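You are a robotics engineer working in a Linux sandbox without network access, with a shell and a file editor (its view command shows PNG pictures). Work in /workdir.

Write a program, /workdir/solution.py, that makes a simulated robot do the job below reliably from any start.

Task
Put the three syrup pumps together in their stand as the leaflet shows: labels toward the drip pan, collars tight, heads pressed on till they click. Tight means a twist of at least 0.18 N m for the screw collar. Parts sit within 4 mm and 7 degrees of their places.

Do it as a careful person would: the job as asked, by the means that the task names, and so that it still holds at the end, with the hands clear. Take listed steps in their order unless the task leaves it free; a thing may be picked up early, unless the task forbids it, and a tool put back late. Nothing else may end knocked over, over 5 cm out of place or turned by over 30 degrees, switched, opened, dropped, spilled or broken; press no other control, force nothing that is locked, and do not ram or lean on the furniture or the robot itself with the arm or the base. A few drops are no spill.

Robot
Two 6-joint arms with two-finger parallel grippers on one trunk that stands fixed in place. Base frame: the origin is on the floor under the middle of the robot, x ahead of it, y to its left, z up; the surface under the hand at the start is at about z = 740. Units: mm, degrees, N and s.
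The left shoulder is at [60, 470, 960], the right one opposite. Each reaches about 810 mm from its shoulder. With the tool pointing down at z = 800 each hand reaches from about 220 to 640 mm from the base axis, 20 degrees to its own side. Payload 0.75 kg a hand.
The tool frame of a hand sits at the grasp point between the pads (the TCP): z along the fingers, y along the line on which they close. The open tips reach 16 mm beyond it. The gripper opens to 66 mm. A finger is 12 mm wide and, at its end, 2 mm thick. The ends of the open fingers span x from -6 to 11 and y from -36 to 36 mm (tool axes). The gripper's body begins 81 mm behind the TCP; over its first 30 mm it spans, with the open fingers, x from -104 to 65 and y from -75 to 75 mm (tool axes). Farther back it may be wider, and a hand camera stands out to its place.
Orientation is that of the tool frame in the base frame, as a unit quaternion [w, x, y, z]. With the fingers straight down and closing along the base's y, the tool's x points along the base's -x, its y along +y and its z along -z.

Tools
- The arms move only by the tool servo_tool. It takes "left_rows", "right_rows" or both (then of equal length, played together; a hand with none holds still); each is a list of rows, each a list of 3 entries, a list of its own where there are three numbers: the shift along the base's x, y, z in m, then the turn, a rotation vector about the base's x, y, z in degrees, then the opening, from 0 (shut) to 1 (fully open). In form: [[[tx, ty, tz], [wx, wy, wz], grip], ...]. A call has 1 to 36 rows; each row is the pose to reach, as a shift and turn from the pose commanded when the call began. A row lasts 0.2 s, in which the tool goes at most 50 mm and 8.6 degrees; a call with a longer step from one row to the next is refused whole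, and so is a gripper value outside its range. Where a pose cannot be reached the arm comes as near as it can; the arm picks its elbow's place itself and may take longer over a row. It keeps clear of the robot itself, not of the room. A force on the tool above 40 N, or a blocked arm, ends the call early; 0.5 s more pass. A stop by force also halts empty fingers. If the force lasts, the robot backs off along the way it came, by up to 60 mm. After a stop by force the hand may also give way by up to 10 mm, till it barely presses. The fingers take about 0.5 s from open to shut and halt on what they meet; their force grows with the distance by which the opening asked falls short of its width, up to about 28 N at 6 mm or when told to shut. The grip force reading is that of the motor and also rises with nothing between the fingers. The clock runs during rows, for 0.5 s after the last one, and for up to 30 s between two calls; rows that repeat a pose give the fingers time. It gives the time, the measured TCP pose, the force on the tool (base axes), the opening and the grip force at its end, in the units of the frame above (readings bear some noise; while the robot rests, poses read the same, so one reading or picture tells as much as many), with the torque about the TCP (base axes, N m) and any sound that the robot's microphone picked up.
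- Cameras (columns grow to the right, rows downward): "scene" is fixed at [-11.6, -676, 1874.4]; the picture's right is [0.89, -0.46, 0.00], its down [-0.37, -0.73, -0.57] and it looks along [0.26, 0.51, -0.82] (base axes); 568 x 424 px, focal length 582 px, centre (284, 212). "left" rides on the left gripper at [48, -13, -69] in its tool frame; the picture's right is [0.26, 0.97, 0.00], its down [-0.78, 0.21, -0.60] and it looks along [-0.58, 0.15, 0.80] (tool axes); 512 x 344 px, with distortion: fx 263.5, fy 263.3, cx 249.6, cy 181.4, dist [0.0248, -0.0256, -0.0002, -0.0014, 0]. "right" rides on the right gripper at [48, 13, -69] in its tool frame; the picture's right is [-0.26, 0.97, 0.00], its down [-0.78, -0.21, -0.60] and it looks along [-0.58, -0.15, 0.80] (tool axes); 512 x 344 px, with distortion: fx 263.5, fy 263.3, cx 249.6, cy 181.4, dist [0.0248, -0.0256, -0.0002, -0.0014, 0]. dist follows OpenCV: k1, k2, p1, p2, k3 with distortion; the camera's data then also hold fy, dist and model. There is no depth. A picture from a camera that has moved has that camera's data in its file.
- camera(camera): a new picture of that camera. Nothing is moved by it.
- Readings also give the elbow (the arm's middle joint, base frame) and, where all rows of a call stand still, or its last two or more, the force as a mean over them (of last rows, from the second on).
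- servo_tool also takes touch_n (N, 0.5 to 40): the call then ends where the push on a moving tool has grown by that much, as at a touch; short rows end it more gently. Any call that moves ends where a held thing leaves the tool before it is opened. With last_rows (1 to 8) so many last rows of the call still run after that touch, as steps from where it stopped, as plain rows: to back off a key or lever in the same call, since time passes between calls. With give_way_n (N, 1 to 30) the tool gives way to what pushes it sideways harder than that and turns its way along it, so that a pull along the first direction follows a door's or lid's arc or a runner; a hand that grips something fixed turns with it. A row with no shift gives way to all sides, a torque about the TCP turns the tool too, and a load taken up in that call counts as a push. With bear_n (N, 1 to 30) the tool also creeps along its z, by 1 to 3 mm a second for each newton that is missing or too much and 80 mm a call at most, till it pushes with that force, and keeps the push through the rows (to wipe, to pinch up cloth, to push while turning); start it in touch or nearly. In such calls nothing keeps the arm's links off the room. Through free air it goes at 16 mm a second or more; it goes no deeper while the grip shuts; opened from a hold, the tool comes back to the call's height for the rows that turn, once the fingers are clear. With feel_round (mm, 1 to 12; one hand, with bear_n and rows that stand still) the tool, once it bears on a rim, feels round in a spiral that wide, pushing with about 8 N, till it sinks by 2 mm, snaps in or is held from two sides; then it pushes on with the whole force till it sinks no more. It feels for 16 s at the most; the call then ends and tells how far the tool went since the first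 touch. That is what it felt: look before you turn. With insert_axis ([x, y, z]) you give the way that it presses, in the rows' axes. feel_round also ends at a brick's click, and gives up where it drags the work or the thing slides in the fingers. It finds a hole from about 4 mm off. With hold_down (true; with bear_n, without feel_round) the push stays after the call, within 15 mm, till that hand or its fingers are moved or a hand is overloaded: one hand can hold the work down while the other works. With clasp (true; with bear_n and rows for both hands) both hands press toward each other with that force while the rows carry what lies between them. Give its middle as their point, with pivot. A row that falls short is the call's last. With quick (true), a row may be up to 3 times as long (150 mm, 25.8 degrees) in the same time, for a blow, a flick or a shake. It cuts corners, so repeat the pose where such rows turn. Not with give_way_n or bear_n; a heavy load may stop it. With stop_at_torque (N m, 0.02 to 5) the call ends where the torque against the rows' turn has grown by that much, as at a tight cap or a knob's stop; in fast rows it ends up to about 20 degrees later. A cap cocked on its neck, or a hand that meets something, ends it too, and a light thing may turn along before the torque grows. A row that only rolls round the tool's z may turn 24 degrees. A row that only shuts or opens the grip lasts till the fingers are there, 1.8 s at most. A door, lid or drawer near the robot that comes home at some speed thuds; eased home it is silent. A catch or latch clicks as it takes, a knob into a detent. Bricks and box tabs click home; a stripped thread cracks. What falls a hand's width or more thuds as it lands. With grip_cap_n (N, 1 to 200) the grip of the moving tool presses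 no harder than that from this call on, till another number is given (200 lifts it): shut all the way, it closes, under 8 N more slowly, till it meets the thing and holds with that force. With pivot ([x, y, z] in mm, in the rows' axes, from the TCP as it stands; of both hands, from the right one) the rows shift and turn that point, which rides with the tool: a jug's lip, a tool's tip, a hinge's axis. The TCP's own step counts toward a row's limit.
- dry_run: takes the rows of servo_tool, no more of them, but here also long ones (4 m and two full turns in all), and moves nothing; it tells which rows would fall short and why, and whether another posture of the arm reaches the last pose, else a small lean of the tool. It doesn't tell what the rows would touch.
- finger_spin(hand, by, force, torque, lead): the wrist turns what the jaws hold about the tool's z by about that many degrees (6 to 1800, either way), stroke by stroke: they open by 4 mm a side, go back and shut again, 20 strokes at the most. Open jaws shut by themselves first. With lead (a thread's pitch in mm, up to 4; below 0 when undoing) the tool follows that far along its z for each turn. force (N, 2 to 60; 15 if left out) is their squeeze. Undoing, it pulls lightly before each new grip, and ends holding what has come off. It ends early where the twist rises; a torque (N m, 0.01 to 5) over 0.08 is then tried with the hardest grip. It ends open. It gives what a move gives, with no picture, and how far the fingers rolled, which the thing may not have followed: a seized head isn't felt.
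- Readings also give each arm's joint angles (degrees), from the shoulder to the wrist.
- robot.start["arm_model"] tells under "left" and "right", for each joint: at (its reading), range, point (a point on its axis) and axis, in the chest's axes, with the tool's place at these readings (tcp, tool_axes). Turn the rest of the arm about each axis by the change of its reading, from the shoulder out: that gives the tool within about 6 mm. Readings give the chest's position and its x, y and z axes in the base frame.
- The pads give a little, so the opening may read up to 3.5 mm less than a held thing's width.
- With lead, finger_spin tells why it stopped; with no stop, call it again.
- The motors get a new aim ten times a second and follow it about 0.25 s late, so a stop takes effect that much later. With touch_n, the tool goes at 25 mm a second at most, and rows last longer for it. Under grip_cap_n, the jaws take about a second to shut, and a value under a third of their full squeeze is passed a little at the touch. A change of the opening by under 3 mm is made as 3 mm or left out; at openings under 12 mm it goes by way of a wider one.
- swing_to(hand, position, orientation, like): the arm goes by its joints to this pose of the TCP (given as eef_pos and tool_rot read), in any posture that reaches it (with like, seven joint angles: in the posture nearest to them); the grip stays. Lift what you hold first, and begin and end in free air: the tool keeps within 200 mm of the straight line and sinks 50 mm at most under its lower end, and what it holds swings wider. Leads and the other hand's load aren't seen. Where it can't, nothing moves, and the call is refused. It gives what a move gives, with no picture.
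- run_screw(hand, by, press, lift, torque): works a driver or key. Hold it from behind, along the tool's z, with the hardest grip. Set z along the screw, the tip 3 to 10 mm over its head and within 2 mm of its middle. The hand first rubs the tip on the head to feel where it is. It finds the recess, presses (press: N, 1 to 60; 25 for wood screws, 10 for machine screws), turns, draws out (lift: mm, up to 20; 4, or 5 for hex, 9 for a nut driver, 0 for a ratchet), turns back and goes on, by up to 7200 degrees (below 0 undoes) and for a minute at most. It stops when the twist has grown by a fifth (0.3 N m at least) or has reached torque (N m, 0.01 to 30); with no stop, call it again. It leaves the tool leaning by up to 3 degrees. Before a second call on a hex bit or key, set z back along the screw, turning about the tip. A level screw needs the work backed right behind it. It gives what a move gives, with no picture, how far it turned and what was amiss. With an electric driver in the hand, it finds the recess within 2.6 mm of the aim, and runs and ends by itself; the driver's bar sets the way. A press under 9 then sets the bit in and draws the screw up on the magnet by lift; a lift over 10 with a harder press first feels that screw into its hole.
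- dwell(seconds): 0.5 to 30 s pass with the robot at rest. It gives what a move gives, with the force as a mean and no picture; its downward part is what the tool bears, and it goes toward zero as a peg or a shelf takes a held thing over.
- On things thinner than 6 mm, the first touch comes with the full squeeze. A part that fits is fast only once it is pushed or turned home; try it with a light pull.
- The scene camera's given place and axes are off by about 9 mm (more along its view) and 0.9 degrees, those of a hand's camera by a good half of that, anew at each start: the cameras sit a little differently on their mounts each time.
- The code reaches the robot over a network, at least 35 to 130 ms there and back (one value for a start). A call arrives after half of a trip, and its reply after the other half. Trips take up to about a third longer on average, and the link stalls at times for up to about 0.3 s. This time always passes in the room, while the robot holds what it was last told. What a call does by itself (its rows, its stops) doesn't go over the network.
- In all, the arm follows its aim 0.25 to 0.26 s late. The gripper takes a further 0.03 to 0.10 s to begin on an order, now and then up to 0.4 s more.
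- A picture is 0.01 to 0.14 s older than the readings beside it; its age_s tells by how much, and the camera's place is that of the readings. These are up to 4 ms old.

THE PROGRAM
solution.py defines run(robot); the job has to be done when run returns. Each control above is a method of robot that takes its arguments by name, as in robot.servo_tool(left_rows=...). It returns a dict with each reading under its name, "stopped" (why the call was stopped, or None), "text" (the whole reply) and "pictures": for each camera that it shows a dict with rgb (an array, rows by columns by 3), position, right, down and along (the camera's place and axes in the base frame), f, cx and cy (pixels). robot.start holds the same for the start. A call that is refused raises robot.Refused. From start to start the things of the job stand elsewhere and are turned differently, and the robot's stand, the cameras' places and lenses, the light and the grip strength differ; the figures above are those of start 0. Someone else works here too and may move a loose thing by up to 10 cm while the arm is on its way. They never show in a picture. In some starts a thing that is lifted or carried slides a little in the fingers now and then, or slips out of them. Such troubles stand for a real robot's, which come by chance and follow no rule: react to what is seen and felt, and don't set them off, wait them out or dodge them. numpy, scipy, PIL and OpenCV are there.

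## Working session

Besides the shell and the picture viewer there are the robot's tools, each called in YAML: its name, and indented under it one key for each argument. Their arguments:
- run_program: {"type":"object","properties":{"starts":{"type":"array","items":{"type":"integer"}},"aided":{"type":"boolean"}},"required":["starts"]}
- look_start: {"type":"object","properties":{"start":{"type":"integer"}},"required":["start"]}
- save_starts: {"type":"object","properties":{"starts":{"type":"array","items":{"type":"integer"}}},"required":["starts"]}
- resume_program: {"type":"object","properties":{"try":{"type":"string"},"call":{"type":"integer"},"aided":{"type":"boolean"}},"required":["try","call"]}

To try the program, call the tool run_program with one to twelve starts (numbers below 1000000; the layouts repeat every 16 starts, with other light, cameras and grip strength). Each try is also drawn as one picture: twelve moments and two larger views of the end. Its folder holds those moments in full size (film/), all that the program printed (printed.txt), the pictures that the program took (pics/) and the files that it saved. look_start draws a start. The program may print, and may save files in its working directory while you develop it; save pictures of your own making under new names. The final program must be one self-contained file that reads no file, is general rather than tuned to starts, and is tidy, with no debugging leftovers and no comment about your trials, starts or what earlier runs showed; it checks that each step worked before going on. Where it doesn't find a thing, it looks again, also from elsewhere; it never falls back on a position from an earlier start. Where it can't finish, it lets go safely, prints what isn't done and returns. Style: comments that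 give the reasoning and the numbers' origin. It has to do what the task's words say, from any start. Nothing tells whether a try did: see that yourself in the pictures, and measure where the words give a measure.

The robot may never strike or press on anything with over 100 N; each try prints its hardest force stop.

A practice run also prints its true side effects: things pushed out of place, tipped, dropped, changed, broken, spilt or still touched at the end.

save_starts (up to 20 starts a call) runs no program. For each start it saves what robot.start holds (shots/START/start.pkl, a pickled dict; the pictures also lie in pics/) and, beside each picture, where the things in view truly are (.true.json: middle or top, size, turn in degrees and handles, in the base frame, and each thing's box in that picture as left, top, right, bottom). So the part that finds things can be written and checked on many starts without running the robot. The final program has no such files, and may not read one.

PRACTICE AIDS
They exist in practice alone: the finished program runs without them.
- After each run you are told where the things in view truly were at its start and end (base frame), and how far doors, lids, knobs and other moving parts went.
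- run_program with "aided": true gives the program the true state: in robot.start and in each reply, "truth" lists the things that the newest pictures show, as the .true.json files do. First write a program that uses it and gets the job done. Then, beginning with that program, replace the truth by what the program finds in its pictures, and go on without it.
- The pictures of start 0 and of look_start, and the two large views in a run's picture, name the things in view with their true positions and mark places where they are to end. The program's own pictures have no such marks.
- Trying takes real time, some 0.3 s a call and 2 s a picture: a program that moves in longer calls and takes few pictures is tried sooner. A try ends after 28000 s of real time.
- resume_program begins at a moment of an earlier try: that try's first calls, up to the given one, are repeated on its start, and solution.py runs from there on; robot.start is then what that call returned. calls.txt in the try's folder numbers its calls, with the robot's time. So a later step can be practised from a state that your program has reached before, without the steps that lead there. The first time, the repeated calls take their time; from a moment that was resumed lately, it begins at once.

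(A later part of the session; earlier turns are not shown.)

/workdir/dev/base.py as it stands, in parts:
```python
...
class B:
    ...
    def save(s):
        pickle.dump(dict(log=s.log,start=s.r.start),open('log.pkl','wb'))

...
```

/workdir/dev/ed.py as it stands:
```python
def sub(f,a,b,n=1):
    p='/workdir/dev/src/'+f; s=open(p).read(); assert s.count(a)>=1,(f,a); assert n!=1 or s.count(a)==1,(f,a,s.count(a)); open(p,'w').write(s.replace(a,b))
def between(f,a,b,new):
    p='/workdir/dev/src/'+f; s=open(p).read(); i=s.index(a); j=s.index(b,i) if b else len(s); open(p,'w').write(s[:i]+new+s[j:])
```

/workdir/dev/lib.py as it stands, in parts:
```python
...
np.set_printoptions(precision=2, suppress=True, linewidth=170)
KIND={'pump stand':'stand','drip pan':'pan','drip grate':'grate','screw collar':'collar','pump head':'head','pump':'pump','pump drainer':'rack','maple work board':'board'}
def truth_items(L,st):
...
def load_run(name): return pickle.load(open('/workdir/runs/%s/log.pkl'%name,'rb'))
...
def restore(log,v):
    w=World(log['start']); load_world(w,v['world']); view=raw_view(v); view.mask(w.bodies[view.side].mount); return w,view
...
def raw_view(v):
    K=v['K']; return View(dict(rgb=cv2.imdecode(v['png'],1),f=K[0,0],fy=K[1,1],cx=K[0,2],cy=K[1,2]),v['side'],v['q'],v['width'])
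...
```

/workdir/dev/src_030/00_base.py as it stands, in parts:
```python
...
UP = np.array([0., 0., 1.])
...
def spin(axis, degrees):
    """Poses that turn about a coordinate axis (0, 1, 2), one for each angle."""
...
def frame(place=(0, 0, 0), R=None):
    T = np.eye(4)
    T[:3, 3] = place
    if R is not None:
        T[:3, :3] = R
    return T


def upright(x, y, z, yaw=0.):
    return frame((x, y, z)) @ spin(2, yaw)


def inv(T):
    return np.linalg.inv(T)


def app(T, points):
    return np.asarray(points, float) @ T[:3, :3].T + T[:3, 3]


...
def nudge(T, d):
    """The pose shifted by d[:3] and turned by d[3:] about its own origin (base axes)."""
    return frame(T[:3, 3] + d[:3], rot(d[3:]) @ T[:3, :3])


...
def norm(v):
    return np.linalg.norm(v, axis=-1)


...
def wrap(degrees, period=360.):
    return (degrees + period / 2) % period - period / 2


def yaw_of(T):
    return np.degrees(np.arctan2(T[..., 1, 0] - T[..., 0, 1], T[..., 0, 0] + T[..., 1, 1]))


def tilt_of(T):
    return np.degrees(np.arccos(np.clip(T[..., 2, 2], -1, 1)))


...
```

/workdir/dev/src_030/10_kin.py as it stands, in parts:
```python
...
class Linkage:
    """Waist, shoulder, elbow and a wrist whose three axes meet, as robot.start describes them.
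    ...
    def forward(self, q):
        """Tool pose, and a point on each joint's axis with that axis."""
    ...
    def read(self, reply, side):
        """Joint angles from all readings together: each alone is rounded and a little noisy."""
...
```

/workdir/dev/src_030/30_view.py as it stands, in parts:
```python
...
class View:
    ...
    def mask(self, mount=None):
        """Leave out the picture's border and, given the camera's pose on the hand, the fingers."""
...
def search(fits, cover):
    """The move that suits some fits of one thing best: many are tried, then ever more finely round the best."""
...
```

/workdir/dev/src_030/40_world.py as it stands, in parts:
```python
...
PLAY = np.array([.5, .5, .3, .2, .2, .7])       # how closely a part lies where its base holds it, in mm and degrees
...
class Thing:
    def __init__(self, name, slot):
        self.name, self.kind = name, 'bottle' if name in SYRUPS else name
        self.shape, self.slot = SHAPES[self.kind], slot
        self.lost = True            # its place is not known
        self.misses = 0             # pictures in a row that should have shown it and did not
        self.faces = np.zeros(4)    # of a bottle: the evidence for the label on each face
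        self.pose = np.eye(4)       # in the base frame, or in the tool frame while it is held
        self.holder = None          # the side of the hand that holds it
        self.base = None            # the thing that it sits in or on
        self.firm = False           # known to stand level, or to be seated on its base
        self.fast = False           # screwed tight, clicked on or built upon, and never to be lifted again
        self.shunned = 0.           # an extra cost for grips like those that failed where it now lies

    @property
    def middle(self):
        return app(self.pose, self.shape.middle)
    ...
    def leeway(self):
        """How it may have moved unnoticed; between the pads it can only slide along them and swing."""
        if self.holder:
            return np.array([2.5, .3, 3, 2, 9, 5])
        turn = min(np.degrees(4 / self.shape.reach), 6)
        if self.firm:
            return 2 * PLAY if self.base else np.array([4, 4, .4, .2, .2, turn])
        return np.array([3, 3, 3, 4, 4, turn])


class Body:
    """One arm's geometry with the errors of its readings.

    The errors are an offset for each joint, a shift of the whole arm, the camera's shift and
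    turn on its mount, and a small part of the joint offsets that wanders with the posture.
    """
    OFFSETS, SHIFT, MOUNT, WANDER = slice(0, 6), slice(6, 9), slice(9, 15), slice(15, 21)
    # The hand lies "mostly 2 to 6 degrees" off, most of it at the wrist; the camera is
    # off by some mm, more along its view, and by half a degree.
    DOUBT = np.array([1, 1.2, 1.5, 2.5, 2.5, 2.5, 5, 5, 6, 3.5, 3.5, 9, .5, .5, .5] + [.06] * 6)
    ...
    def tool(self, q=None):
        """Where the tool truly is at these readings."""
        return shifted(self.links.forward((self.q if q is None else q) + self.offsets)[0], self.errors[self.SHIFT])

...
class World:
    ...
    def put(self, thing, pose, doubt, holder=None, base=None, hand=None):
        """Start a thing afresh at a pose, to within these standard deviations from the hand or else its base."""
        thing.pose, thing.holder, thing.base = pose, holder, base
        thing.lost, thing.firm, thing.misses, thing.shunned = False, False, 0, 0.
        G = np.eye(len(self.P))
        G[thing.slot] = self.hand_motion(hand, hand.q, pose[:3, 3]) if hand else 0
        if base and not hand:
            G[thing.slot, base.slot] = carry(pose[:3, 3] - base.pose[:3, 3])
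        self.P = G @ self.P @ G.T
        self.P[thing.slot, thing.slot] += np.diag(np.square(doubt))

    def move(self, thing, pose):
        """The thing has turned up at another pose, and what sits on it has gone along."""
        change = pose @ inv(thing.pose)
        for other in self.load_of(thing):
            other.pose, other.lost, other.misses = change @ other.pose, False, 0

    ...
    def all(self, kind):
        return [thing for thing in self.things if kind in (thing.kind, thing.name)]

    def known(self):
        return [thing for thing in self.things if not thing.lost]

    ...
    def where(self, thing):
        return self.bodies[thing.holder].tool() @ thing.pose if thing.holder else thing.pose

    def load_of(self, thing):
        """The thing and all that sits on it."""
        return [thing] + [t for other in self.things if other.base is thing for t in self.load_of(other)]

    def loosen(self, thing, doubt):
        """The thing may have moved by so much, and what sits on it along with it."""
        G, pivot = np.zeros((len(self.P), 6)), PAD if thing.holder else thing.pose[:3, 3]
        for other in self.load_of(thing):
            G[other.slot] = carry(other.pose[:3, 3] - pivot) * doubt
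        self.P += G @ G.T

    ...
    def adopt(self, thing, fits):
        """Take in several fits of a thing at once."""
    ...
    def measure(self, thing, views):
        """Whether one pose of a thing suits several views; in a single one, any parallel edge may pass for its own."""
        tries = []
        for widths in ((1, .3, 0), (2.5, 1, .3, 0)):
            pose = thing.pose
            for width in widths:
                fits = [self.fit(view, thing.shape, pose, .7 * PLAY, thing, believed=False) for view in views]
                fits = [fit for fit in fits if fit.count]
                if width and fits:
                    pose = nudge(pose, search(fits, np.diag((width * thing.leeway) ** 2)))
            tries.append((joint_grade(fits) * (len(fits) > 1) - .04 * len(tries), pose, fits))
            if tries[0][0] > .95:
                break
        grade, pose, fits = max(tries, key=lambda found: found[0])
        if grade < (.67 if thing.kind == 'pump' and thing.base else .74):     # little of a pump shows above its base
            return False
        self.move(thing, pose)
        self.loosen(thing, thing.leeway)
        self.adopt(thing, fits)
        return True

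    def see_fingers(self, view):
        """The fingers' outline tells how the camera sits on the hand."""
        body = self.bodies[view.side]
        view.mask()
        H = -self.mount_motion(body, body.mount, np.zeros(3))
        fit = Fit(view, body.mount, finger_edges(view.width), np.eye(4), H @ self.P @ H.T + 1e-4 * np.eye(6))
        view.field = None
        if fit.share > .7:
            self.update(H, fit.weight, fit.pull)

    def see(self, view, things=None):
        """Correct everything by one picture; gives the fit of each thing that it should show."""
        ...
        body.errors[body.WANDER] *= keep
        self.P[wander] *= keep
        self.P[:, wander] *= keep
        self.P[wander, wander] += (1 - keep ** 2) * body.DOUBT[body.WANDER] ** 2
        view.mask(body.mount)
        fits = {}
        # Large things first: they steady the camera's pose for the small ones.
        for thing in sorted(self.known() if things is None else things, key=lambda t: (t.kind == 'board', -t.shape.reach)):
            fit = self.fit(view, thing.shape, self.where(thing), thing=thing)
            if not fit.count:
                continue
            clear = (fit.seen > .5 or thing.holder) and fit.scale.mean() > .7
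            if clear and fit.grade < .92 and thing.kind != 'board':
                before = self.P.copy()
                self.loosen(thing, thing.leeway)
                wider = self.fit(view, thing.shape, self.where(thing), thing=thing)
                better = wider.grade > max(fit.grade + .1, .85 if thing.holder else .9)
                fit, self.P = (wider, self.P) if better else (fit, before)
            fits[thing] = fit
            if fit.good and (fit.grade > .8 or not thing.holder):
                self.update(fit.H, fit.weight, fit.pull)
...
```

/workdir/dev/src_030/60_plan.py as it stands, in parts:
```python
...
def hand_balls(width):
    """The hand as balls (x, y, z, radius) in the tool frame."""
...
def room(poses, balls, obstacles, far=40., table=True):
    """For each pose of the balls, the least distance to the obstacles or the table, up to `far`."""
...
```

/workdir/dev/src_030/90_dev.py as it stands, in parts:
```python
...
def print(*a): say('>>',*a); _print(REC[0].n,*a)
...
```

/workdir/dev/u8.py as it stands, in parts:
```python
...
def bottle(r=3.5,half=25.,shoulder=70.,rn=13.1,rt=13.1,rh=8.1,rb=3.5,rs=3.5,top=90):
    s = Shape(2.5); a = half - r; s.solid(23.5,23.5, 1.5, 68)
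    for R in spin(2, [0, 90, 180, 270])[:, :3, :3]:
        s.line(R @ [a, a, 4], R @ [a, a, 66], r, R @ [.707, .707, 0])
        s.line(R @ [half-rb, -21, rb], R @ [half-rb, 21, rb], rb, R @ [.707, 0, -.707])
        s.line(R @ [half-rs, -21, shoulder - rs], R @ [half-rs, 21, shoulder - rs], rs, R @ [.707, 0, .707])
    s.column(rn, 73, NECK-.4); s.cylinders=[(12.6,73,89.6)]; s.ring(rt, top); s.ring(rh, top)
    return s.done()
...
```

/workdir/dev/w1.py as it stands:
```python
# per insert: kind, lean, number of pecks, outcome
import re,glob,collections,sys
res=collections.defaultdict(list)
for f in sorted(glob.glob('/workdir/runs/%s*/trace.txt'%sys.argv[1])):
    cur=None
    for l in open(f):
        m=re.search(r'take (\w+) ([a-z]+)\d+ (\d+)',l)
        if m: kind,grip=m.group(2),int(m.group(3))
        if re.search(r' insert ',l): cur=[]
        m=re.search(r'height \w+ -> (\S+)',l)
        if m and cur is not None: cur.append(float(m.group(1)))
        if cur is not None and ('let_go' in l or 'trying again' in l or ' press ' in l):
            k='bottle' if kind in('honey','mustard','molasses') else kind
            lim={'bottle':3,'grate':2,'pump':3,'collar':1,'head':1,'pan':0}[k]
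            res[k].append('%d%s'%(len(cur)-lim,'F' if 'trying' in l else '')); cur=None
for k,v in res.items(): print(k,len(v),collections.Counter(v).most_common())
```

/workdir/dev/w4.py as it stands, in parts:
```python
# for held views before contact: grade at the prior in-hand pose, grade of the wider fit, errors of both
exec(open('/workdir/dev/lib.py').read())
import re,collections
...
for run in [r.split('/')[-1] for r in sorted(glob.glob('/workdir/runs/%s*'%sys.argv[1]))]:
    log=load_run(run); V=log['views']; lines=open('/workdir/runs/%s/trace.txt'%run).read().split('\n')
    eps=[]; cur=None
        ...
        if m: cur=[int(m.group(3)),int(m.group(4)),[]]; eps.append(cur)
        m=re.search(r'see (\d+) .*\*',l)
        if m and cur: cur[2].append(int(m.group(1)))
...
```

```bash
cd /workdir/dev; ls /workdir/runs/030_start22 /workdir/runs/030_start22/film | head -40; python3 -c "
import cv2
im=cv2.imread('/workdir/start0/pics/000_scene.png'); print(im.shape)
cv2.imwrite('v.png',cv2.resize(im,None,fx=2.5,fy=2.5,interpolation=cv2.INTER_CUBIC))"
```

```text
/workdir/runs/030_start22:
calls.txt
film
film.png
log.pkl
pics
printed.txt
solution.py
trace.txt

/workdir/runs/030_start22/film:
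00_0s.png
01_57s.png
02_122s.png
03_231s.png
04_356s.png
05_562s.png
06_916s.png
07_1137s.png
08_1401s.png
09_1736s.png
10_2140s.png
11_2505s.png
(424, 568, 3)
```

```bash
cd /workdir/dev; cat > x2.py <<'E'
exec(open('lib.py').read())
log=load_run('030_start22'); v=log['views'][146]; w,_=restore(log,v)
for n,side,aim,q,width,f,m,st in log['sent']:
    if n in (739,741,743):
        B=w.bodies[side]; T=B.tool(q)
        print(n,T.round(2))
        for t in w.things:
            if t.kind in('board',): continue
            P=app(inv(T)@t.pose,t.shape.skin)
            d=room(T[None],hand_balls(width),[(t.shape,t.pose)],200,table=False)[0]
            if d<60: 
                top=P[np.argsort(P[:,2])[:1]]
                print('  ',t.name,w.things.index(t),round(d,1),P.min(0),P.max(0))
E
python3 x2.py
```

```text
739 [[   0.79   -0.45    0.42  324.08]
 [  -0.4    -0.89   -0.21 -107.17]
 [   0.47    0.     -0.88  784.34]
 [   0.      0.      0.      1.  ]]
   stand 0 14.6 [-171.1  -281.07  -59.61] [41.91 -4.73 57.49]
   pan 3 24.1 [-150.32 -220.86  -68.09] [-24.64 -30.91  11.67]
   grate 4 31.0 [-143.64 -215.24  -62.61] [-32.18 -38.19   4.81]
   mustard 6 56.5 [ -68.87 -189.4   -77.53] [  20.72 -124.54   21.86]
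   molasses 7 14.4 [ -37.22 -120.71  -60.41] [ 52.04 -55.68  39.11]
   pump 8 24.1 [  -5.11 -100.13  -84.26] [ 51.36 -75.7   13.94]
   collar 9 19.1 [  13.   -104.56  -66.45] [ 51.58 -70.42 -34.41]
   head 16 7.5 [-21.18 -32.41   9.16] [36.66 11.69 40.36]
741 [[   0.79   -0.45    0.42  326.94]
 [  -0.4    -0.89   -0.22 -107.43]
 [   0.48    0.     -0.88  783.06]
 [   0.      0.      0.      1.  ]]
   stand 0 13.4 [-172.21 -280.08  -62.9 ] [40.08 -3.76 55.45]
   pan 3 23.5 [-151.47 -219.97  -71.21] [-26.29 -29.95   9.11]
   grate 4 30.3 [-144.79 -214.36  -65.72] [-33.82 -37.23   2.23]
   mustard 6 54.6 [ -70.35 -188.4   -79.76] [  19.41 -123.54   19.57]
   molasses 7 14.5 [ -38.91 -119.65  -62.52] [ 50.53 -54.61  36.96]
   pump 8 21.7 [ -6.84 -99.1  -86.21] [ 50.29 -74.68  11.67]
   collar 9 16.4 [  11.72 -103.53  -68.56] [ 50.29 -69.39 -36.38]
   head 16 7.2 [-23.12 -31.26   6.7 ] [34.68 12.77 38.25]
743 [[   0.79   -0.45    0.41  323.97]
 [  -0.4    -0.89   -0.2  -105.04]
 [   0.46   -0.     -0.89  788.05]
 [   0.      0.      0.      1.  ]]
   stand 0 14.1 [-172.71 -279.11  -52.11] [41.32 -2.8  61.41]
   pan 3 25.6 [-151.88 -219.12  -61.04] [-25.53 -29.03  16.28]
   grate 4 32.3 [-145.22 -213.54  -55.61] [-33.06 -36.41   9.49]
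   mustard 6 58.0 [ -69.93 -187.92  -72.33] [  19.36 -122.6    26.98]
   molasses 7 13.5 [ -37.99 -119.13  -56.13] [ 50.94 -53.63  43.29]
   pump 8 23.8 [ -5.84 -98.75 -80.28] [ 49.56 -74.33  18.43]
   collar 9 18.5 [  11.54 -103.2   -62.15] [ 50.14 -68.94 -30.45]
   head 16 7.8 [-21.62 -30.28  13.06] [36.29 13.8  43.97]
```

View /workdir/dev/v.png

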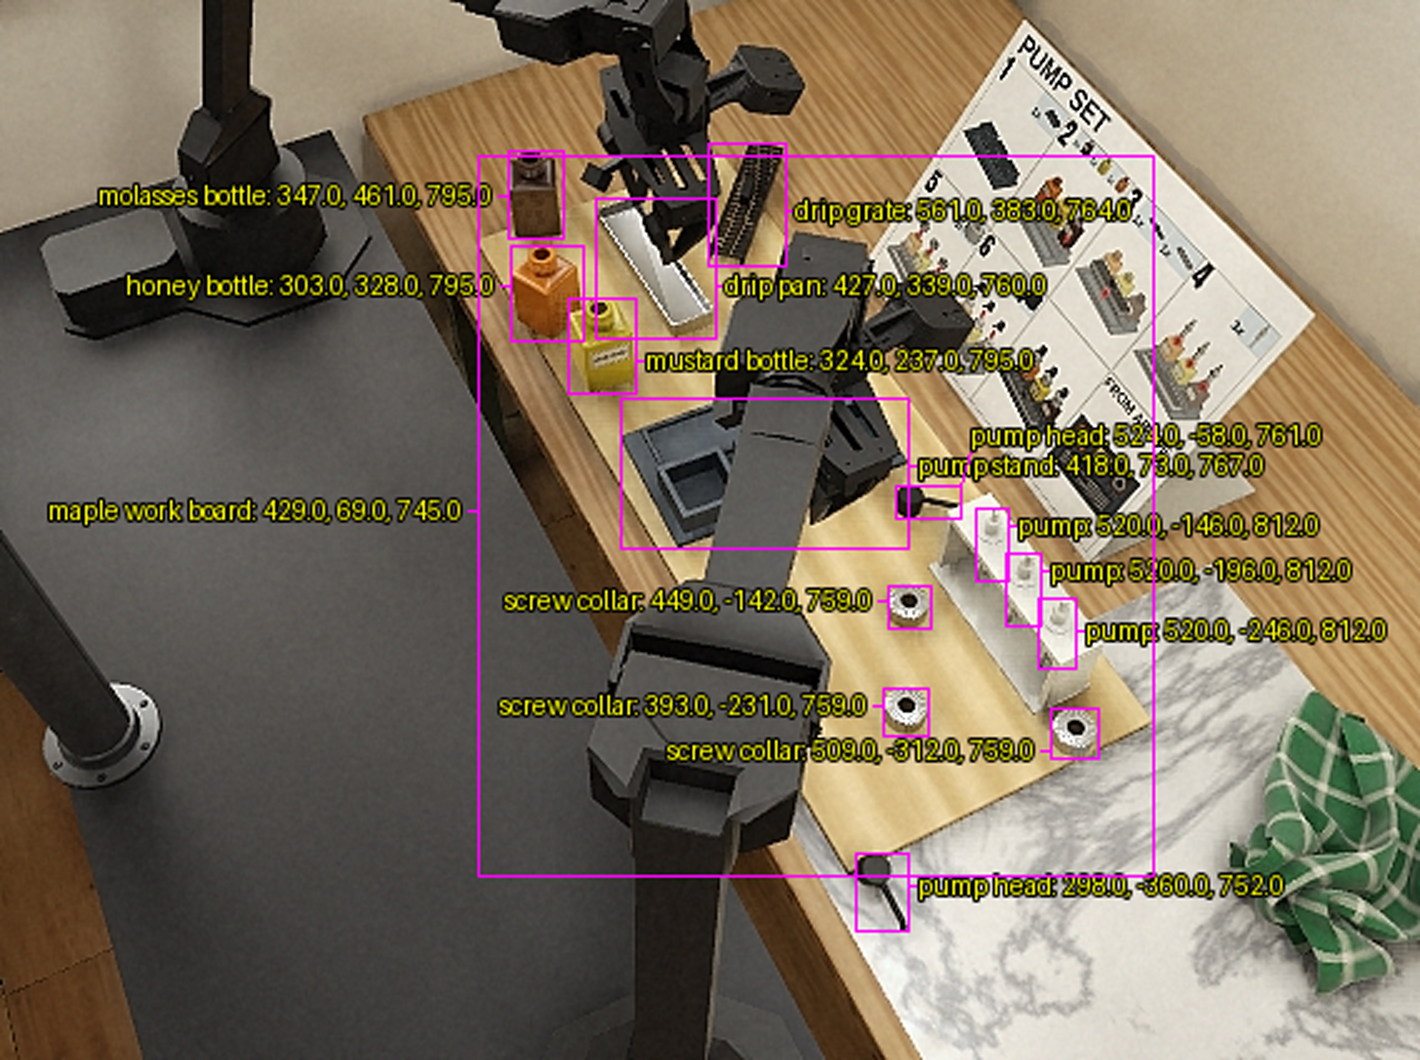

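```bash
cd /workdir/dev; cat > x3.py <<'E'
exec(open('lib.py').read())
log=load_run('030_start22')
for n,name,k,r in log['calls']:
    if n in (737,739,740,743): print(n,r['text'][:900],'\n')
print(log['start']['arm_model']['left']['range'])
E
python3 x3.py
```

```text
737 time_s: 1565.7
left_eef_pos: [317.2, -114.8, 792.8]
left_tool_rot: [0.064, 0.938, -0.243, 0.239]
left_force: [1.2, -1.5, 1.7]
left_moment: [0.09, -0.04, -0.02]
left_gripper_width: 39.9
left_finger_force: 0.1
left_joint angles: [72.1, 57.0, 0.0, 53.6, -25.0, 50.2, -124.2]
left_elbow: [147.1, 200.0, 1074.0]
right_eef_pos: [325.0, -475.8, 1026.4]
right_tool_rot: [-0.001, 0.011, 1.0, -0.021]
right_force: [1.4, 0.2, 0.3]
right_moment: [0.0, -0.01, 0.05]
right_gripper_width: 65.7
right_finger_force: 0.1
right_joint angles: [0.6, -17.2, 0.0, 114.5, -2.4, 82.9, 2.1]
right_elbow: [27.9, -470.0, 1264.1]
left joints allow a turn about the tool's z of: [50.0, -300.0]
chest position: [0.1, 0.0, 960.0]
chest axes: [[1.0, 0.0, 0.0], [0.0, 1.0, 0.0], [0.0, 0.0, 1.0]] 

739 time_s: 1566.8
left_eef_pos: [317.6, -114.0, 785.4]
left_tool_rot: [0.064, 0.938, -0.242, 0.239]
left_force: [1.2, -1.9, 2.0]
left_moment: [0.06, 0.03, -0.01]
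left_gripper_width: 39.9
left_finger_force: 0.1
left_joint angles: [72.1, 57.6, 0.0, 54.0, -25.5, 49.4, -123.3]
left_elbow: [148.0, 198.8, 1071.0]
left hand out of reach, approached as far as the arm can: row 2 (row 2: the arm would meet the robot's body; short by 4.0 mm and 0.0 degrees)
right_eef_pos: [325.0, -475.8, 1026.4]
right_tool_rot: [-0.001, 0.011, 1.0, -0.021]
right_force: [0.7, -0.2, 0.0]
right_moment: [0.0, -0.02, 0.05]
right_gripper_width: 65.7
right_finger_force: 0.0
right_joint angles: [0.6, -17.2, 0.0, 114.5, -2.4, 82.9, 2.1]
right_elbow: [27.9, -470.0, 1264.1]
left joints allow a turn about the tool's z of: [50.0, 0.0]
chest position: [0.1, 0.0, 960.0]
chest axes: [[1.0, 0.0, 0.0], [0.0, 1.0, 0.0], [0.0, 0.0, 1.0]] 

740 time_s: 1567.5
left_eef_pos: [317.5, -113.9, 785.0]
left_tool_rot: [0.063, 0.938, -0.241, 0.24]
left_force: [1.2, -0.9, 1.3]
left_moment: [0.1, 0.04, -0.01]
left_gripper_width: 39.9
left_finger_force: 0.1
left_joint angles: [72.1, 57.6, 0.0, 54.0, -25.5, 49.3, -123.3]
left_elbow: [148.0, 198.8, 1071.0]
left hand out of reach, approached as far as the arm can: row 1 (row 1: the arm would meet the robot's body; short by 12.0 mm and 1.0 degrees)
right_eef_pos: [325.0, -475.8, 1026.4]
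right_tool_rot: [-0.001, 0.011, 1.0, -0.021]
right_force: [1.5, 0.0, -0.4]
right_moment: [-0.01, 0.05, 0.03]
right_gripper_width: 65.7
right_finger_force: 0.1
right_joint angles: [0.6, -17.2, 0.0, 114.5, -2.4, 82.9, 2.1]
right_elbow: [27.9, -470.0, 1264.1]
left joints allow a turn about the tool's z of: [50.0, 0.0]
chest position: [0.1, 0.0, 960.0]
chest axes: [[1.0, 0.0, 0.0], [0.0, 1.0, 0.0], [0.0, 0.0, 1.0]] 

743 time_s: 1572.0
left_eef_pos: [317.4, -111.7, 789.2]
left_tool_rot: [0.059, 0.94, -0.241, 0.235]
left_force: [2.6, -11.8, -3.1]
left_moment: [0.06, -0.03, 0.08]
left_gripper_width: 39.9
left_finger_force: 0.1
left_joint angles: [72.0, 57.2, 0.0, 53.7, -24.9, 50.7, -124.1]
left_elbow: [148.0, 200.1, 1071.8]
right_eef_pos: [325.0, -475.9, 1026.5]
right_tool_rot: [-0.001, 0.011, 1.0, -0.021]
right_force: [1.3, -0.1, 0.6]
right_moment: [-0.01, -0.02, 0.05]
right_gripper_width: 65.7
right_finger_force: 0.2
right_joint angles: [0.6, -17.2, 0.0, 114.5, -2.4, 82.9, 2.1]
right_elbow: [27.9, -470.0, 1264.1]
left joints allow a turn about the tool's z of: [50.0, -300.0]
chest position: [0.1, 0.0, 960.0]
chest axes: [[1.0, 0.0, 0.0], [0.0, 1.0, 0.0], [0.0, 0.0, 1.0]] 

[[-175.0, 175.0], [-104.0, 70.0], [0.0, 0.0], [2.0, 178.0], [-175.0, 175.0], [-105.0, 126.0], [-175.0, 175.0]]
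```

```bash
cd /workdir/dev; cat > x4.py <<'E'
exec(open('lib.py').read())
import re,collections
out=[]; ok=[]
for r in sorted(glob.glob('/workdir/runs/02[6-9]*')+glob.glob('/workdir/runs/030*')):
    try: log=pickle.load(open(r+'/log.pkl','rb'))
    except Exception as e: continue
    for n,name,k,rep in log['calls']:
        m=re.search(r'(left|right) hand out of reach.*',rep['text'])
        if m:
            s=m.group(1); out.append((r[-11:],n,s,rep[s+'_eef_pos'],rep[s+'_joint angles'],rep[s+'_elbow'],m.group(0)[58:200]))
        for s in ('left','right'):
            if not m: ok.append((s=='left',*rep[s+'_eef_pos'],*rep[s+'_joint angles'],*rep[s+'_elbow']))
print(len(out)); 
last=None
for o in out:
    key=(o[0],o[1]//15)
    if key!=last: print(*o)
    last=key
np.save('/tmp/ok.npy',np.unique(np.array(ok),axis=0))
E
python3 x4.py | cut -c1-260
```

```text
38
/026_start7 73 left [391.6, -35.4, 1005.4] [63.0, 54.7, 0.0, 14.9, -19.7, 97.5, -166.4] [187.0, 221.2, 1084.9] row 1 (row 1: the arm is stretched; short by 11.0 mm and 1.0 degrees)
/026_start7 76 left [388.8, -41.3, 1012.1] [62.9, 53.5, 0.0, 15.9, -17.6, 95.9, -171.6] [186.0, 224.0, 1091.0] row 3 (row 3: the arm is stretched; short by 11.0 mm and 7.0 degrees)
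/026_start7 140 left [448.6, -64.0, 977.1] [60.8, 54.6, 0.0, 24.6, -23.9, 75.5, -174.6] [196.1, 226.0, 1085.2] row 2 (row 2: joint 6 at its end (1 is at the shoulder); short by 5.0 mm and 2.0 degrees)
/026_start7 151 left [337.6, -84.3, 909.1] [69.8, 64.8, 0.0, 13.4, -20.3, 93.6, -121.1] [163.0, 191.0, 1033.9] row 8 (row 8: the arm is stretched; short by 6.0 mm and 2.0 degrees)
030_start22 739 left [317.6, -114.0, 785.4] [72.1, 57.6, 0.0, 54.0, -25.5, 49.4, -123.3] [148.0, 198.8, 1071.0] row 2 (row 2: the arm would meet the robot's body; short by 4.0 mm and 0.0 degrees)
030_start22 1012 left [317.3, -115.6, 787.1] [73.4, 62.1, 0.0, 44.4, -27.4, 59.4, -112.2] [143.9, 188.9, 1048.1] row 2 (row 2: the arm would meet the robot's body; short by 5.0 mm and 0.0 degrees)
030_start33 928 left [205.8, 112.8, 843.6] [69.3, 24.7, 0.0, 99.6, -3.2, 67.8, -0.4] [123.0, 302.0, 1208.1] row 10 (row 10: the arm would meet the robot's body; short by 5.0 mm and 6.0 degrees)
030_start33 936 left [468.3, 92.7, 893.6] [51.4, 37.1, 0.0, 70.8, -28.0, 63.6, -175.1] [202.1, 290.9, 1163.1] row 4 (row 4: joint 6 at its end (1 is at the shoulder); short by 9.0 mm and 5.0 degrees)
030_start33 945 left [445.6, 65.3, 877.4] [49.7, 59.7, 0.0, 28.0, -9.5, 101.0, -175.2] [247.0, 249.9, 1059.9] row 1 (row 1: joint 6 at its end (1 is at the shoulder); short by 3.0 mm and 6.0 degrees)
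030_start33 961 left [440.9, 63.0, 874.5] [49.3, 50.5, 0.0, 45.7, -6.7, 86.9, -174.8] [236.1, 266.1, 1104.9] row 14 (row 14: joint 6 at its end (1 is at the shoulder); short by 5.0 mm and 6.0 degrees)
030_start33 976 left [453.9, 37.5, 847.2] [42.2, 66.8, 0.0, 20.3, 16.5, 97.5, -175.1] [282.0, 269.0, 1023.0] row 1 (row 1: joint 2, 6 at its end (1 is at the shoulder); short by 18.0 mm and 2.0 degrees)
```

```bash
cd /workdir/dev; cat > x5.py <<'E'
exec(open('lib.py').read())
log=load_run('030_start22'); L={s:Linkage(log['start'],s) for s in ('left','right')}
print(L['left'].lengths,L['left'].shoulder)
ok=np.load('/tmp/ok.npy')
def pts(side,j):
    q=np.array(j)[Linkage.JOINTS]*L[side].signs; T,p,a=L[side].forward(q); return T,p[2],p[4]
for j in ([72.1, 57.6, 0.0, 54.0, -25.5, 49.4, -123.3],[73.4, 62.1, 0.0, 44.4, -27.4, 59.4, -112.2],[69.3, 24.7, 0.0, 99.6, -3.2, 67.8, -0.4]):
    T,e,w=pts('left',j); print('blocked tcp',T[:3,3],'elbow',e,'wrist',w,'bracket',app(T,[-100,0,-110]),'r',norm(w[:2]), min(norm((e+(w-e)*s)[:2]) for s in np.linspace(0,1,20)))
R=[]
for o in ok[::2]:
    s='left' if o[0] else 'right'; T,e,w=pts(s,o[4:11]); b=app(T,[-100,0,-110])
    R.append((min(norm((e+(w-e)*s)[:2]) for s in np.linspace(0,1,8)),norm(b[:2]),o[0],o[4],*T[:3,3],*w,*e,*b))
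R=np.array(R)
np.set_printoptions(precision=0)
for col in (0,1):
    X=R[np.argsort(R[:,col])]; last=None; k=0
    for x in X:
        if last is None or norm(x[4:7]-last)>25: print(x); last=x[4:7]; k+=1
        if k>12: break
    print()
print(np.sort(R[:,3])[-20:])
E
python3 x5.py | cut -c1-260
```

```text
[305.82 300.   199.75] [ 60.1 470.  960. ]
blocked tcp [ 317.28 -113.8   784.89] elbow [ 147.75  198.63 1070.46] wrist [233.48 -66.8  960.03] bracket [194.35 -45.59 833.24] r 242.8520141933984 201.67390196915343
blocked tcp [ 317.27 -115.69  787.31] elbow [ 143.8   189.25 1047.75] wrist [225.97 -86.41 962.54] bracket [182.95 -74.39 835.82] r 241.9325314177094 191.9109392942303
blocked tcp [206.04 112.98 843.51] elbow [ 123.53  302.15 1207.65] wrist [ 211.13   70.31 1038.59] bracket [240.76  -2.92 929.9 ] r 222.52956412981828 222.39283890863635
[  61.  179.    1.   90.  109.  -27.  946.   61.  -44. 1139.   60.  253. 1176.  127. -126. 1055.]
[  81.  127.    1.   88.  130.   12.  949.   79.   20. 1142.   67.  309. 1220.   96.  -83. 1058.]
[  93.  133.    1.   88.  111.   48.  944.   78.   49. 1141.   66.  334. 1234.  124.  -46. 1058.]
[ 104.  136.    1.   86.  138.   61.  950.   87.   57. 1143.   68.  341. 1237.  131.  -39. 1060.]
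[ 115.  235.    1.   83.  148.  -29.  948.  122.  -60. 1144.   87.  238. 1157.  204. -118. 1054.]
[ 122.   97.    1.   82.  169.   40.  953.  118.   31. 1146.   80.  318. 1225.   86.  -46. 1041.]
[ 129.  195.    1.   82.  152.   57.  938.  123.   41. 1134.   81.  324. 1228.  192.  -34. 1048.]
[ 140.  284.    0.   80.  232.   16.  877.  151.   52. 1056.  102. -231. 1146.  277.   64. 1010.]
[ 140.  275.    1.   80.  222.  -29.  864.  148.  -38. 1050.  100.  239. 1156.  261.  -87.  996.]
[ 151.  166.    1.   80.  163.  100.  950.  130.   76. 1146.   81.  355. 1243.  165.  -11. 1049.]
[ 152.  297.    0.   79.  258.   39.  852.  164.   44. 1028.  109. -228. 1141.  294.   42.  996.]
[ 157.  238.    1.   78.  181.   63.  947.  154.   34. 1142.   93.  316. 1222.  236.  -24. 1053.]
[ 158.  292.    0.   78.  237.   43.  969.  165.   20. 1154.  103. -271. 1188.  286.   57. 1108.]

[ 122.   97.    1.   82.  169.   40.  953.  118.   31. 1146.   80.  318. 1225.   86.  -46. 1041.]
[  81.  127.    1.   88.  130.   12.  949.   79.   20. 1142.   67.  309. 1220.   96.  -83. 1058.]
[  94.  133.    1.   87.  111.   51.  943.   79.   51. 1140.   66.  335. 1234.  125.  -44. 1056.]
[ 104.  136.    1.   86.  138.   61.  950.   87.   57. 1143.   68.  341. 1237.  131.  -39. 1060.]
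[ 184.  138.    1.   81.  144.  133.  942.  110.  147. 1138.   68.  417. 1261.  132.   41. 1058.]
[ 151.  166.    1.   80.  163.  100.  950.  130.   76. 1146.   81.  355. 1243.  165.  -11. 1049.]
[ 229.  166.    1.   68.  270.  104.  951.  233.   30. 1133.  127.  301. 1206.  164.   24. 1018.]
[ 186.  179.    1.   74.  283.  -37.  838.  206.  -51. 1022.  130.  221. 1123.  157.  -85.  902.]
[ 266.  179.    1.   63.  260.   95.  952.  273.   51. 1146.  140.  313. 1210.  167.   64. 1064.]
[ 201.  179.    1.   72.  268.   39.  912.  208.    7. 1100.  121.  280. 1191.  172.  -49.  983.]
[  61.  179.    1.   90.  109.  -27.  946.   61.  -44. 1139.   60.  253. 1176.  127. -126. 1055.]
[ 201.  180.    1.   72.  270.   36.  913.  208.    7. 1100.  121.  279. 1191.  172.  -51.  984.]
[ 267.  180.    1.   63.  260.   96.  952.  273.   52. 1146.  140.  313. 1210.  168.   65. 1064.]

[80. 80. 80. 80. 81. 81. 81. 82. 82. 82. 82. 83. 86. 87. 87. 87. 87. 88. 88. 90.]
```

```bash
cd /workdir/dev; cat > x6.py <<'E'
exec(open('lib.py').read())
log=load_run('030_start22'); L={s:Linkage(log['start'],s) for s in ('left','right')}
ok=np.load('/tmp/ok.npy')
def pts(side,j):
    q=np.array(j)[Linkage.JOINTS]*L[side].signs; T,p,a=L[side].forward(q); return T,p[2],p[4]
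R=[]
for o in ok:
    if o[1]>400: continue
    s='left' if o[0] else 'right'; T,e,w=pts(s,o[4:11])
    P=app(T,[[-104,-25,-100],[-104,25,-100],[-104,-25,-140],[-104,25,-140],[0,75,-90],[0,-75,-90],[65,0,-90],[0,0,0],[0,0,-200]])
    for k,p in enumerate(P): R.append((*p,k,o[0],*T[:3,3]))
R=np.array(R); np.set_printoptions(precision=0)
for z0 in range(740,1100,30):
    X=R[(R[:,2]>=z0)&(R[:,2]<z0+30)]
    for lo,hi in ((0,100),(100,200),(200,300),(300,600)):
        Y=X[(abs(X[:,1])>=lo)&(abs(X[:,1])<hi)]
        print(z0,Y[np.argmin(Y[:,0])][:4] if len(Y) else None,end=' ')
    print()
for j in ([72.1, 57.6, 0.0, 54.0, -25.5, 49.4, -123.3],[73.4, 62.1, 0.0, 44.4, -27.4, 59.4, -112.2],[69.3, 24.7, 0.0, 99.6, -3.2, 67.8, -0.4]):
    T,e,w=pts('left',j); print(app(T,[[-104,-25,-100],[-104,25,-100],[-104,-25,-140],[-104,25,-140]]))
for n,side,aim,q,width,f,m,st in load_run('030_start33')['sent']:
    if n in(927,928): print(n,q,aim)
E
python3 x6.py | cut -c1-260; ls /workdir/runs/030_start22/film
```

```text
740 [236. -71. 762.   1.] 740 [ 239. -120.  761.    1.] 740 [ 360. -243.  770.    7.] 740 [ 299. -346.  769.    7.] 
770 [207. -65. 788.   3.] 770 [ 210. -117.  789.    3.] 770 [ 292. -280.  770.    7.] 770 [ 298. -347.  775.    7.] 
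800 [180. -99. 823.   1.] 800 [ 210. -117.  819.    3.] 800 [ 286. -212.  807.    6.] 800 [ 288. -374.  826.    7.] 
830 [162. -93. 858.   3.] 830 [ 210. -116.  832.    3.] 830 [ 247. -294.  858.    4.] 830 [ 222. -307.  842.    6.] 
860 [148. -63. 889.   0.] 860 [ 211. -116.  881.    0.] 860 [240. 201. 879.   7.] 860 [209. 395. 884.   7.] 
890 [154. -90. 892.   3.] 890 [ 168. -109.  893.    1.] 890 [220. 290. 918.   6.] 890 [217. 401. 898.   7.] 
920 [ 75.  12. 937.   0.] 920 [100. 107. 940.   7.] 920 [156. 224. 949.   6.] 920 [136. 332. 948.   6.] 
950 [ 60.  10. 974.   2.] 950 [125. 116. 952.   5.] 950 [125. 298. 950.   5.] 950 [124. 393. 956.   6.] 
980 [ 90. -29. 984.   3.] 980 [ 181.  106. 1003.    3.] 980 [ 143.  215. 1007.    5.] 980 [190. 326. 984.   5.] 
1010 [  23.  -68. 1014.    5.] 1010 [  37.  122. 1030.    6.] 1010 [ 124.  204. 1025.    6.] 1010 [ 123.  308. 1034.    6.] 
1040 [  56.  -37. 1065.    2.] 1040 [ 127.  161. 1041.    4.] 1040 [ 172.  294. 1065.    8.] 1040 [ 150.  353. 1069.    8.] 
1070 [  64.  -85. 1081.    2.] 1070 [ 100. -143. 1078.    2.] 1070 [ 154.  229. 1086.    5.] 1070 [ 161.  407. 1078.    8.] 
[[208. -24. 822.]
 [183. -68. 823.]
 [191. -15. 858.]
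 [167. -59. 858.]]
[[191. -51. 825.]
 [177. -99. 825.]
 [173. -45. 860.]
 [159. -93. 860.]]
[[218. -12. 918.]
 [265.   3. 920.]
 [219. -21. 957.]
 [266.  -5. 959.]]
928 [-69.  25. 100.   3.  68.   0.] [-77.  19. 107.  12.  60. -39.]
00_0s.png
01_57s.png
02_122s.png
03_231s.png
04_356s.png
05_562s.png
06_916s.png
07_1137s.png
08_1401s.png
09_1736s.png
10_2140s.png
11_2505s.png
```

```bash
cd /workdir/dev; python3 w1.py 030 | tail -40 | cut -c1-200; grep -n -A3 "press " /workdir/runs/030_start22/trace.txt | cut -c1-140 | head -60
```

```text
bottle 41 [('0', 32), ('7F', 3), ('1', 3), ('2F', 1), ('9F', 1), ('3', 1)]
pan 15 [('0', 15)]
grate 17 [('0', 13), ('1', 2), ('7', 1), ('2', 1)]
pump 36 [('0', 36)]
collar 38 [('0', 28), ('1', 7), ('3', 1), ('1F', 1), ('2', 1)]
head 32 [('0', 21), ('1', 5), ('2', 2), ('-1F', 1), ('4', 1), ('8', 1), ('9F', 1)]
448: 788  press right pump14 <0 0 98 y0 t0>
449- 788   height head10 -> 4.62
450- 795   -> False
451- 795  let_go right pump14 <0 0 98 y0 t0>
```

```bash
cd /workdir/runs; grep -h "measure stand" 029*/trace.txt 030*/trace.txt | sed -E 's/ +/ /g' | awk '{print $4,$5,$6}' | sort | head -60 | tr '\n' ';'; echo; grep -h "trying again" 030*/printed.txt | sed -E 's/^[0-9]+ //' | cut -c1-70 | sort | uniq -c | sort -rn
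```

```text
[0.61 0.61] False;[0.62 0.62] False;[0.64 0.65] False;[0.67 0.65] False;[0.69 0.68] False;[0.72 0.71] False;[0.73 0.75] False;[0.74 0.73] False;[0.74 0.75] True;[0.75 0.74] True;[0.75 0.75] True;[0.75 0.75] True;[0.77 0.76] True;[0.78 0.77] True;[0.78 0.79] True;[0.79 0.79] True;[0.8 0.8] True;[0.81 0.81] True;[0.82 0.81] True;[0.82 0.82] True;[0.82 0.82] True;[0.82 0.82] True;[0.82 0.82] True;[0.82 0.82] True;[0.82 0.83] True;[0.82 0.83] True;[0.83 0.83] True;[0.83 0.83] True;[0.83 0.83] True;[0.83 0.84] True;[0.84 0.82] True;[0.84 0.83] True;[0.84 0.84] True;[0.84 0.84] True;[0.84 0.84] True;[0.84 0.84] True;[0.85 0.85] True;[0.85 0.85] True;[0.85 0.86] True;[0.86 0.85] True;[0.86 0.86] True;[0.86 0.86] True;[0.86 0.87] True;[0.86 0.87] True;[0.86 0.87] True;[0.86 0.87] True;[0.86 0.87] True;[0.87 0.86] True;[0.87 0.87] True;[0.87 0.87] True;[0.87 0.87] True;[0.87 0.89] True;[0.87 0.9 ];[0.88 0.87] True;[0.88 0.88] True;[0.88 0.89] True;[0.88 0.9 ];[0.89 0.89] True;[0.89 0.9 ];[0.89 0.9 ];
     11 trying again: the head is out of reach
      7 trying again: the grate is out of reach
      3 trying again: the molasses does not go in
      3 trying again: the head seems out of reach
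      2 trying again: the stand is nowhere to be seen
      2 trying again: the fingers did not close on the head
      2 trying again: the collar is out of reach
      2 trying again: the collar is not where it was
      1 trying again: the molasses has shifted in the fingers
      1 trying again: the honey has shifted in the fingers
      1 trying again: the head is not where it was
      1 trying again: the head has shifted in the fingers
      1 trying again: the head does not go in
      1 trying again: the grate seems out of reach
      1 trying again: the fingers do not get round the collar
      1 trying again: the collar seems out of reach
      1 trying again: the collar has shifted in the fingers
      1 trying again: stopped in row 7 (left hand): the force on the tool pass
```

```bash
cd /workdir/dev; cat > e1.py <<'E'
from ed import *
# --- world
sub('40_world.py',"""        self.shunned = 0.           # an extra cost for grips like those that failed where it now lies
""","""        self.shunned = 0.           # an extra cost for grips like those that failed where it now lies
        self.bumped = False         # it has struck something while held
        self.sought = False         # the last search for it was in vain
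""")
sub('40_world.py',"""        \"\"\"How it may have moved unnoticed; between the pads it can only slide along them and swing.\"\"\"
        if self.holder:
            return np.array([2.5, .3, 3, 2, 9, 5])
""","""        \"\"\"How it may have moved unnoticed; between the pads it slides along them, and swings only after a bump.\"\"\"
        if self.holder:
            return np.array([3, .3, 4, 1, 9 if self.bumped else 1, 5])
""")
sub('40_world.py',"""            return 2 * PLAY if self.base else np.array([4, 4, .4, .2, .2, turn])
        return np.array([3, 3, 3, 4, 4, turn])
""","""            return 2 * PLAY if self.base else np.array([4, 4, .4, .2, .2, turn])
        return np.array([3, 3, 3, 4, 4, turn])

    def whereabouts(self):
        \"\"\"Poses near which it may lie, the likeliest first, each with how far off it may be.\"\"\"
        if tilt_of(self.pose) < 8 and not self.firm:
            yield upright(*self.pose[:3, 3], yaw_of(self.pose)), self.leeway * [1, 1, .2, .05, .05, 1]
        yield self.pose, self.leeway
        yield self.pose, 2.5 * self.leeway
        if self.kind == 'head' and not self.base:       # from afar it looks much the same whichever side is up
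            for roll in (180, 90, -90):
                yield self.pose @ frame(11 * UP) @ spin(1, roll) @ frame(-11 * UP), np.array([5, 5, 8, 15, 15, 15])
""")
sub('40_world.py',"thing.lost, thing.firm, thing.misses, thing.shunned = False, False, 0, 0.","thing.lost, thing.firm, thing.bumped, thing.misses, thing.shunned = False, False, False, 0, 0.")
between('40_world.py',"        tries = []\n","    def see_fingers","""        def fits_at(part, pose):
            fits = [self.fit(view, part.shape, pose, .7 * PLAY, part, believed=False) for view in views]
            return [fit for fit in fits if fit.count]

        tries = []
        for pose, leeway in thing.whereabouts():
            fits = fits_at(thing, pose)
            for width in (1, .4, .12) if leeway[0] > 4 else (1, .3):
                if fits:
                    pose = nudge(pose, search(fits, np.diag((width * leeway) ** 2)))
                    fits = fits_at(thing, pose)
            tries.append((joint_grade(fits) * (len(fits) > 1) - .03 * min(len(tries), 2), pose, fits, leeway))
            if max(found[0] for found in tries) > .93 - .02 * len(tries):
                break
        grade, pose, fits, leeway = max(tries, key=lambda found: found[0])
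        # Bottles hide and shade much of their stand, so they vouch for it.
        vouching = [fit for bottle in self.all('bottle') if bottle.base is thing
                    for fit in fits_at(bottle, pose @ inv(thing.pose) @ bottle.pose)]
        if max(grade, (grade + joint_grade(vouching)) / 2) < (.67 if thing.kind == 'pump' and thing.base else .74):
            return False        # the lower bar is for a pump, of which little shows above its base
        self.move(thing, pose)
        self.loosen(thing, np.minimum(leeway, thing.leeway))
        self.adopt(thing, fits)
        thing.firm |= bool(thing.base) and leeway[3] < 1
        return True

""")
sub('40_world.py',"""            fit = self.fit(view, thing.shape, self.where(thing), thing=thing)
            if not fit.count:
                continue
""","""            fit = self.fit(view, thing.shape, self.where(thing), thing=thing)
            # So little of a held pan shows, and that so close up, that it would only mislead.
            if not fit.count or (thing.holder and thing.kind == 'pan'):
                continue
""")
E
python3 e1.py
cat > m1.py <<'E'
# m1.py RUNS...: replay every inspect's measure; error against truth
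import sys
SRC=sys.argv[1]
exec(open('/workdir/dev/lib.py').read().replace('dev/src/','dev/'+SRC+'/'))
import re
out=[]
for run in sys.argv[2:]:
    log=load_run(run); V=log['views']; lines=open('/workdir/runs/%s/trace.txt'%run).read().split('\n'); cur=None
    for l in lines:
        m=re.search(r'inspect [a-z]+(\d+)',l)
        if m: cur=(int(m.group(1)),[])
        m=re.search(r'see (\d+) ',l)
        if m and cur: cur[1].append(int(m.group(1)))
        if ' measure ' in l and cur:
            idx,vs=cur; w,view=restore(log,V[vs[-1]]); t=w.things[idx]
            views=[raw_view(V[i]) for i in vs[:-1]]+[view]
            for v in views: v.mask(w.bodies[v.side].mount)
            w.see(view,[o for o in w.known() if o not in w.load_of(t)])
            JG=[]; _jg=joint_grade
            def joint_grade(f): JG.append(_jg(f)); return JG[-1]
            t0=time.process_time(); r=w.measure(t,views); dt=time.process_time()-t0; joint_grade=_jg
            st=None
            for v in V[:vs[-1]+1]: st=next((x for x in v['truth'] if x['name']=='pump stand'),st)
            S=upright(*st['centre'][:2],750,st['yaw']); T=inv(w.things[0].pose)@t.pose; c=app(T,t.shape.middle-[0,0,.5*(t.kind=='bottle')])
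            c2=[(norm(app(inv(S),x['centre'])-c),x) for i in vs for x in V[i]['truth'] if (KIND.get(x['name'])==t.kind or t.name in x['name'])]
            if not c2: continue
            x=min(c2,key=lambda p:p[0])[1]
            e=np.array([*(c-app(inv(S),x['centre'])),tilt_of(t.pose)-x['tilt'],wrap(yaw_of(T)-x['yaw']+st['yaw'],90)*(not t.shape.round)])
            out.append((run,vs[-1],t.name,t.kind,bool(t.base),r,np.array(JG),e,dt,x['tilt']))
pickle.dump(out,open('/tmp/m1_%s.pkl'%SRC,'wb'))
E
R=$(ls /workdir/runs | grep ^030); (time python3 m1.py src $R) 2>&1 | tail -5 & (python3 m1.py src_030 $R) 2>&1 | tail -5; wait
```

```text
real	6m30.208s
user	6m47.113s
sys	0m0.749s
```

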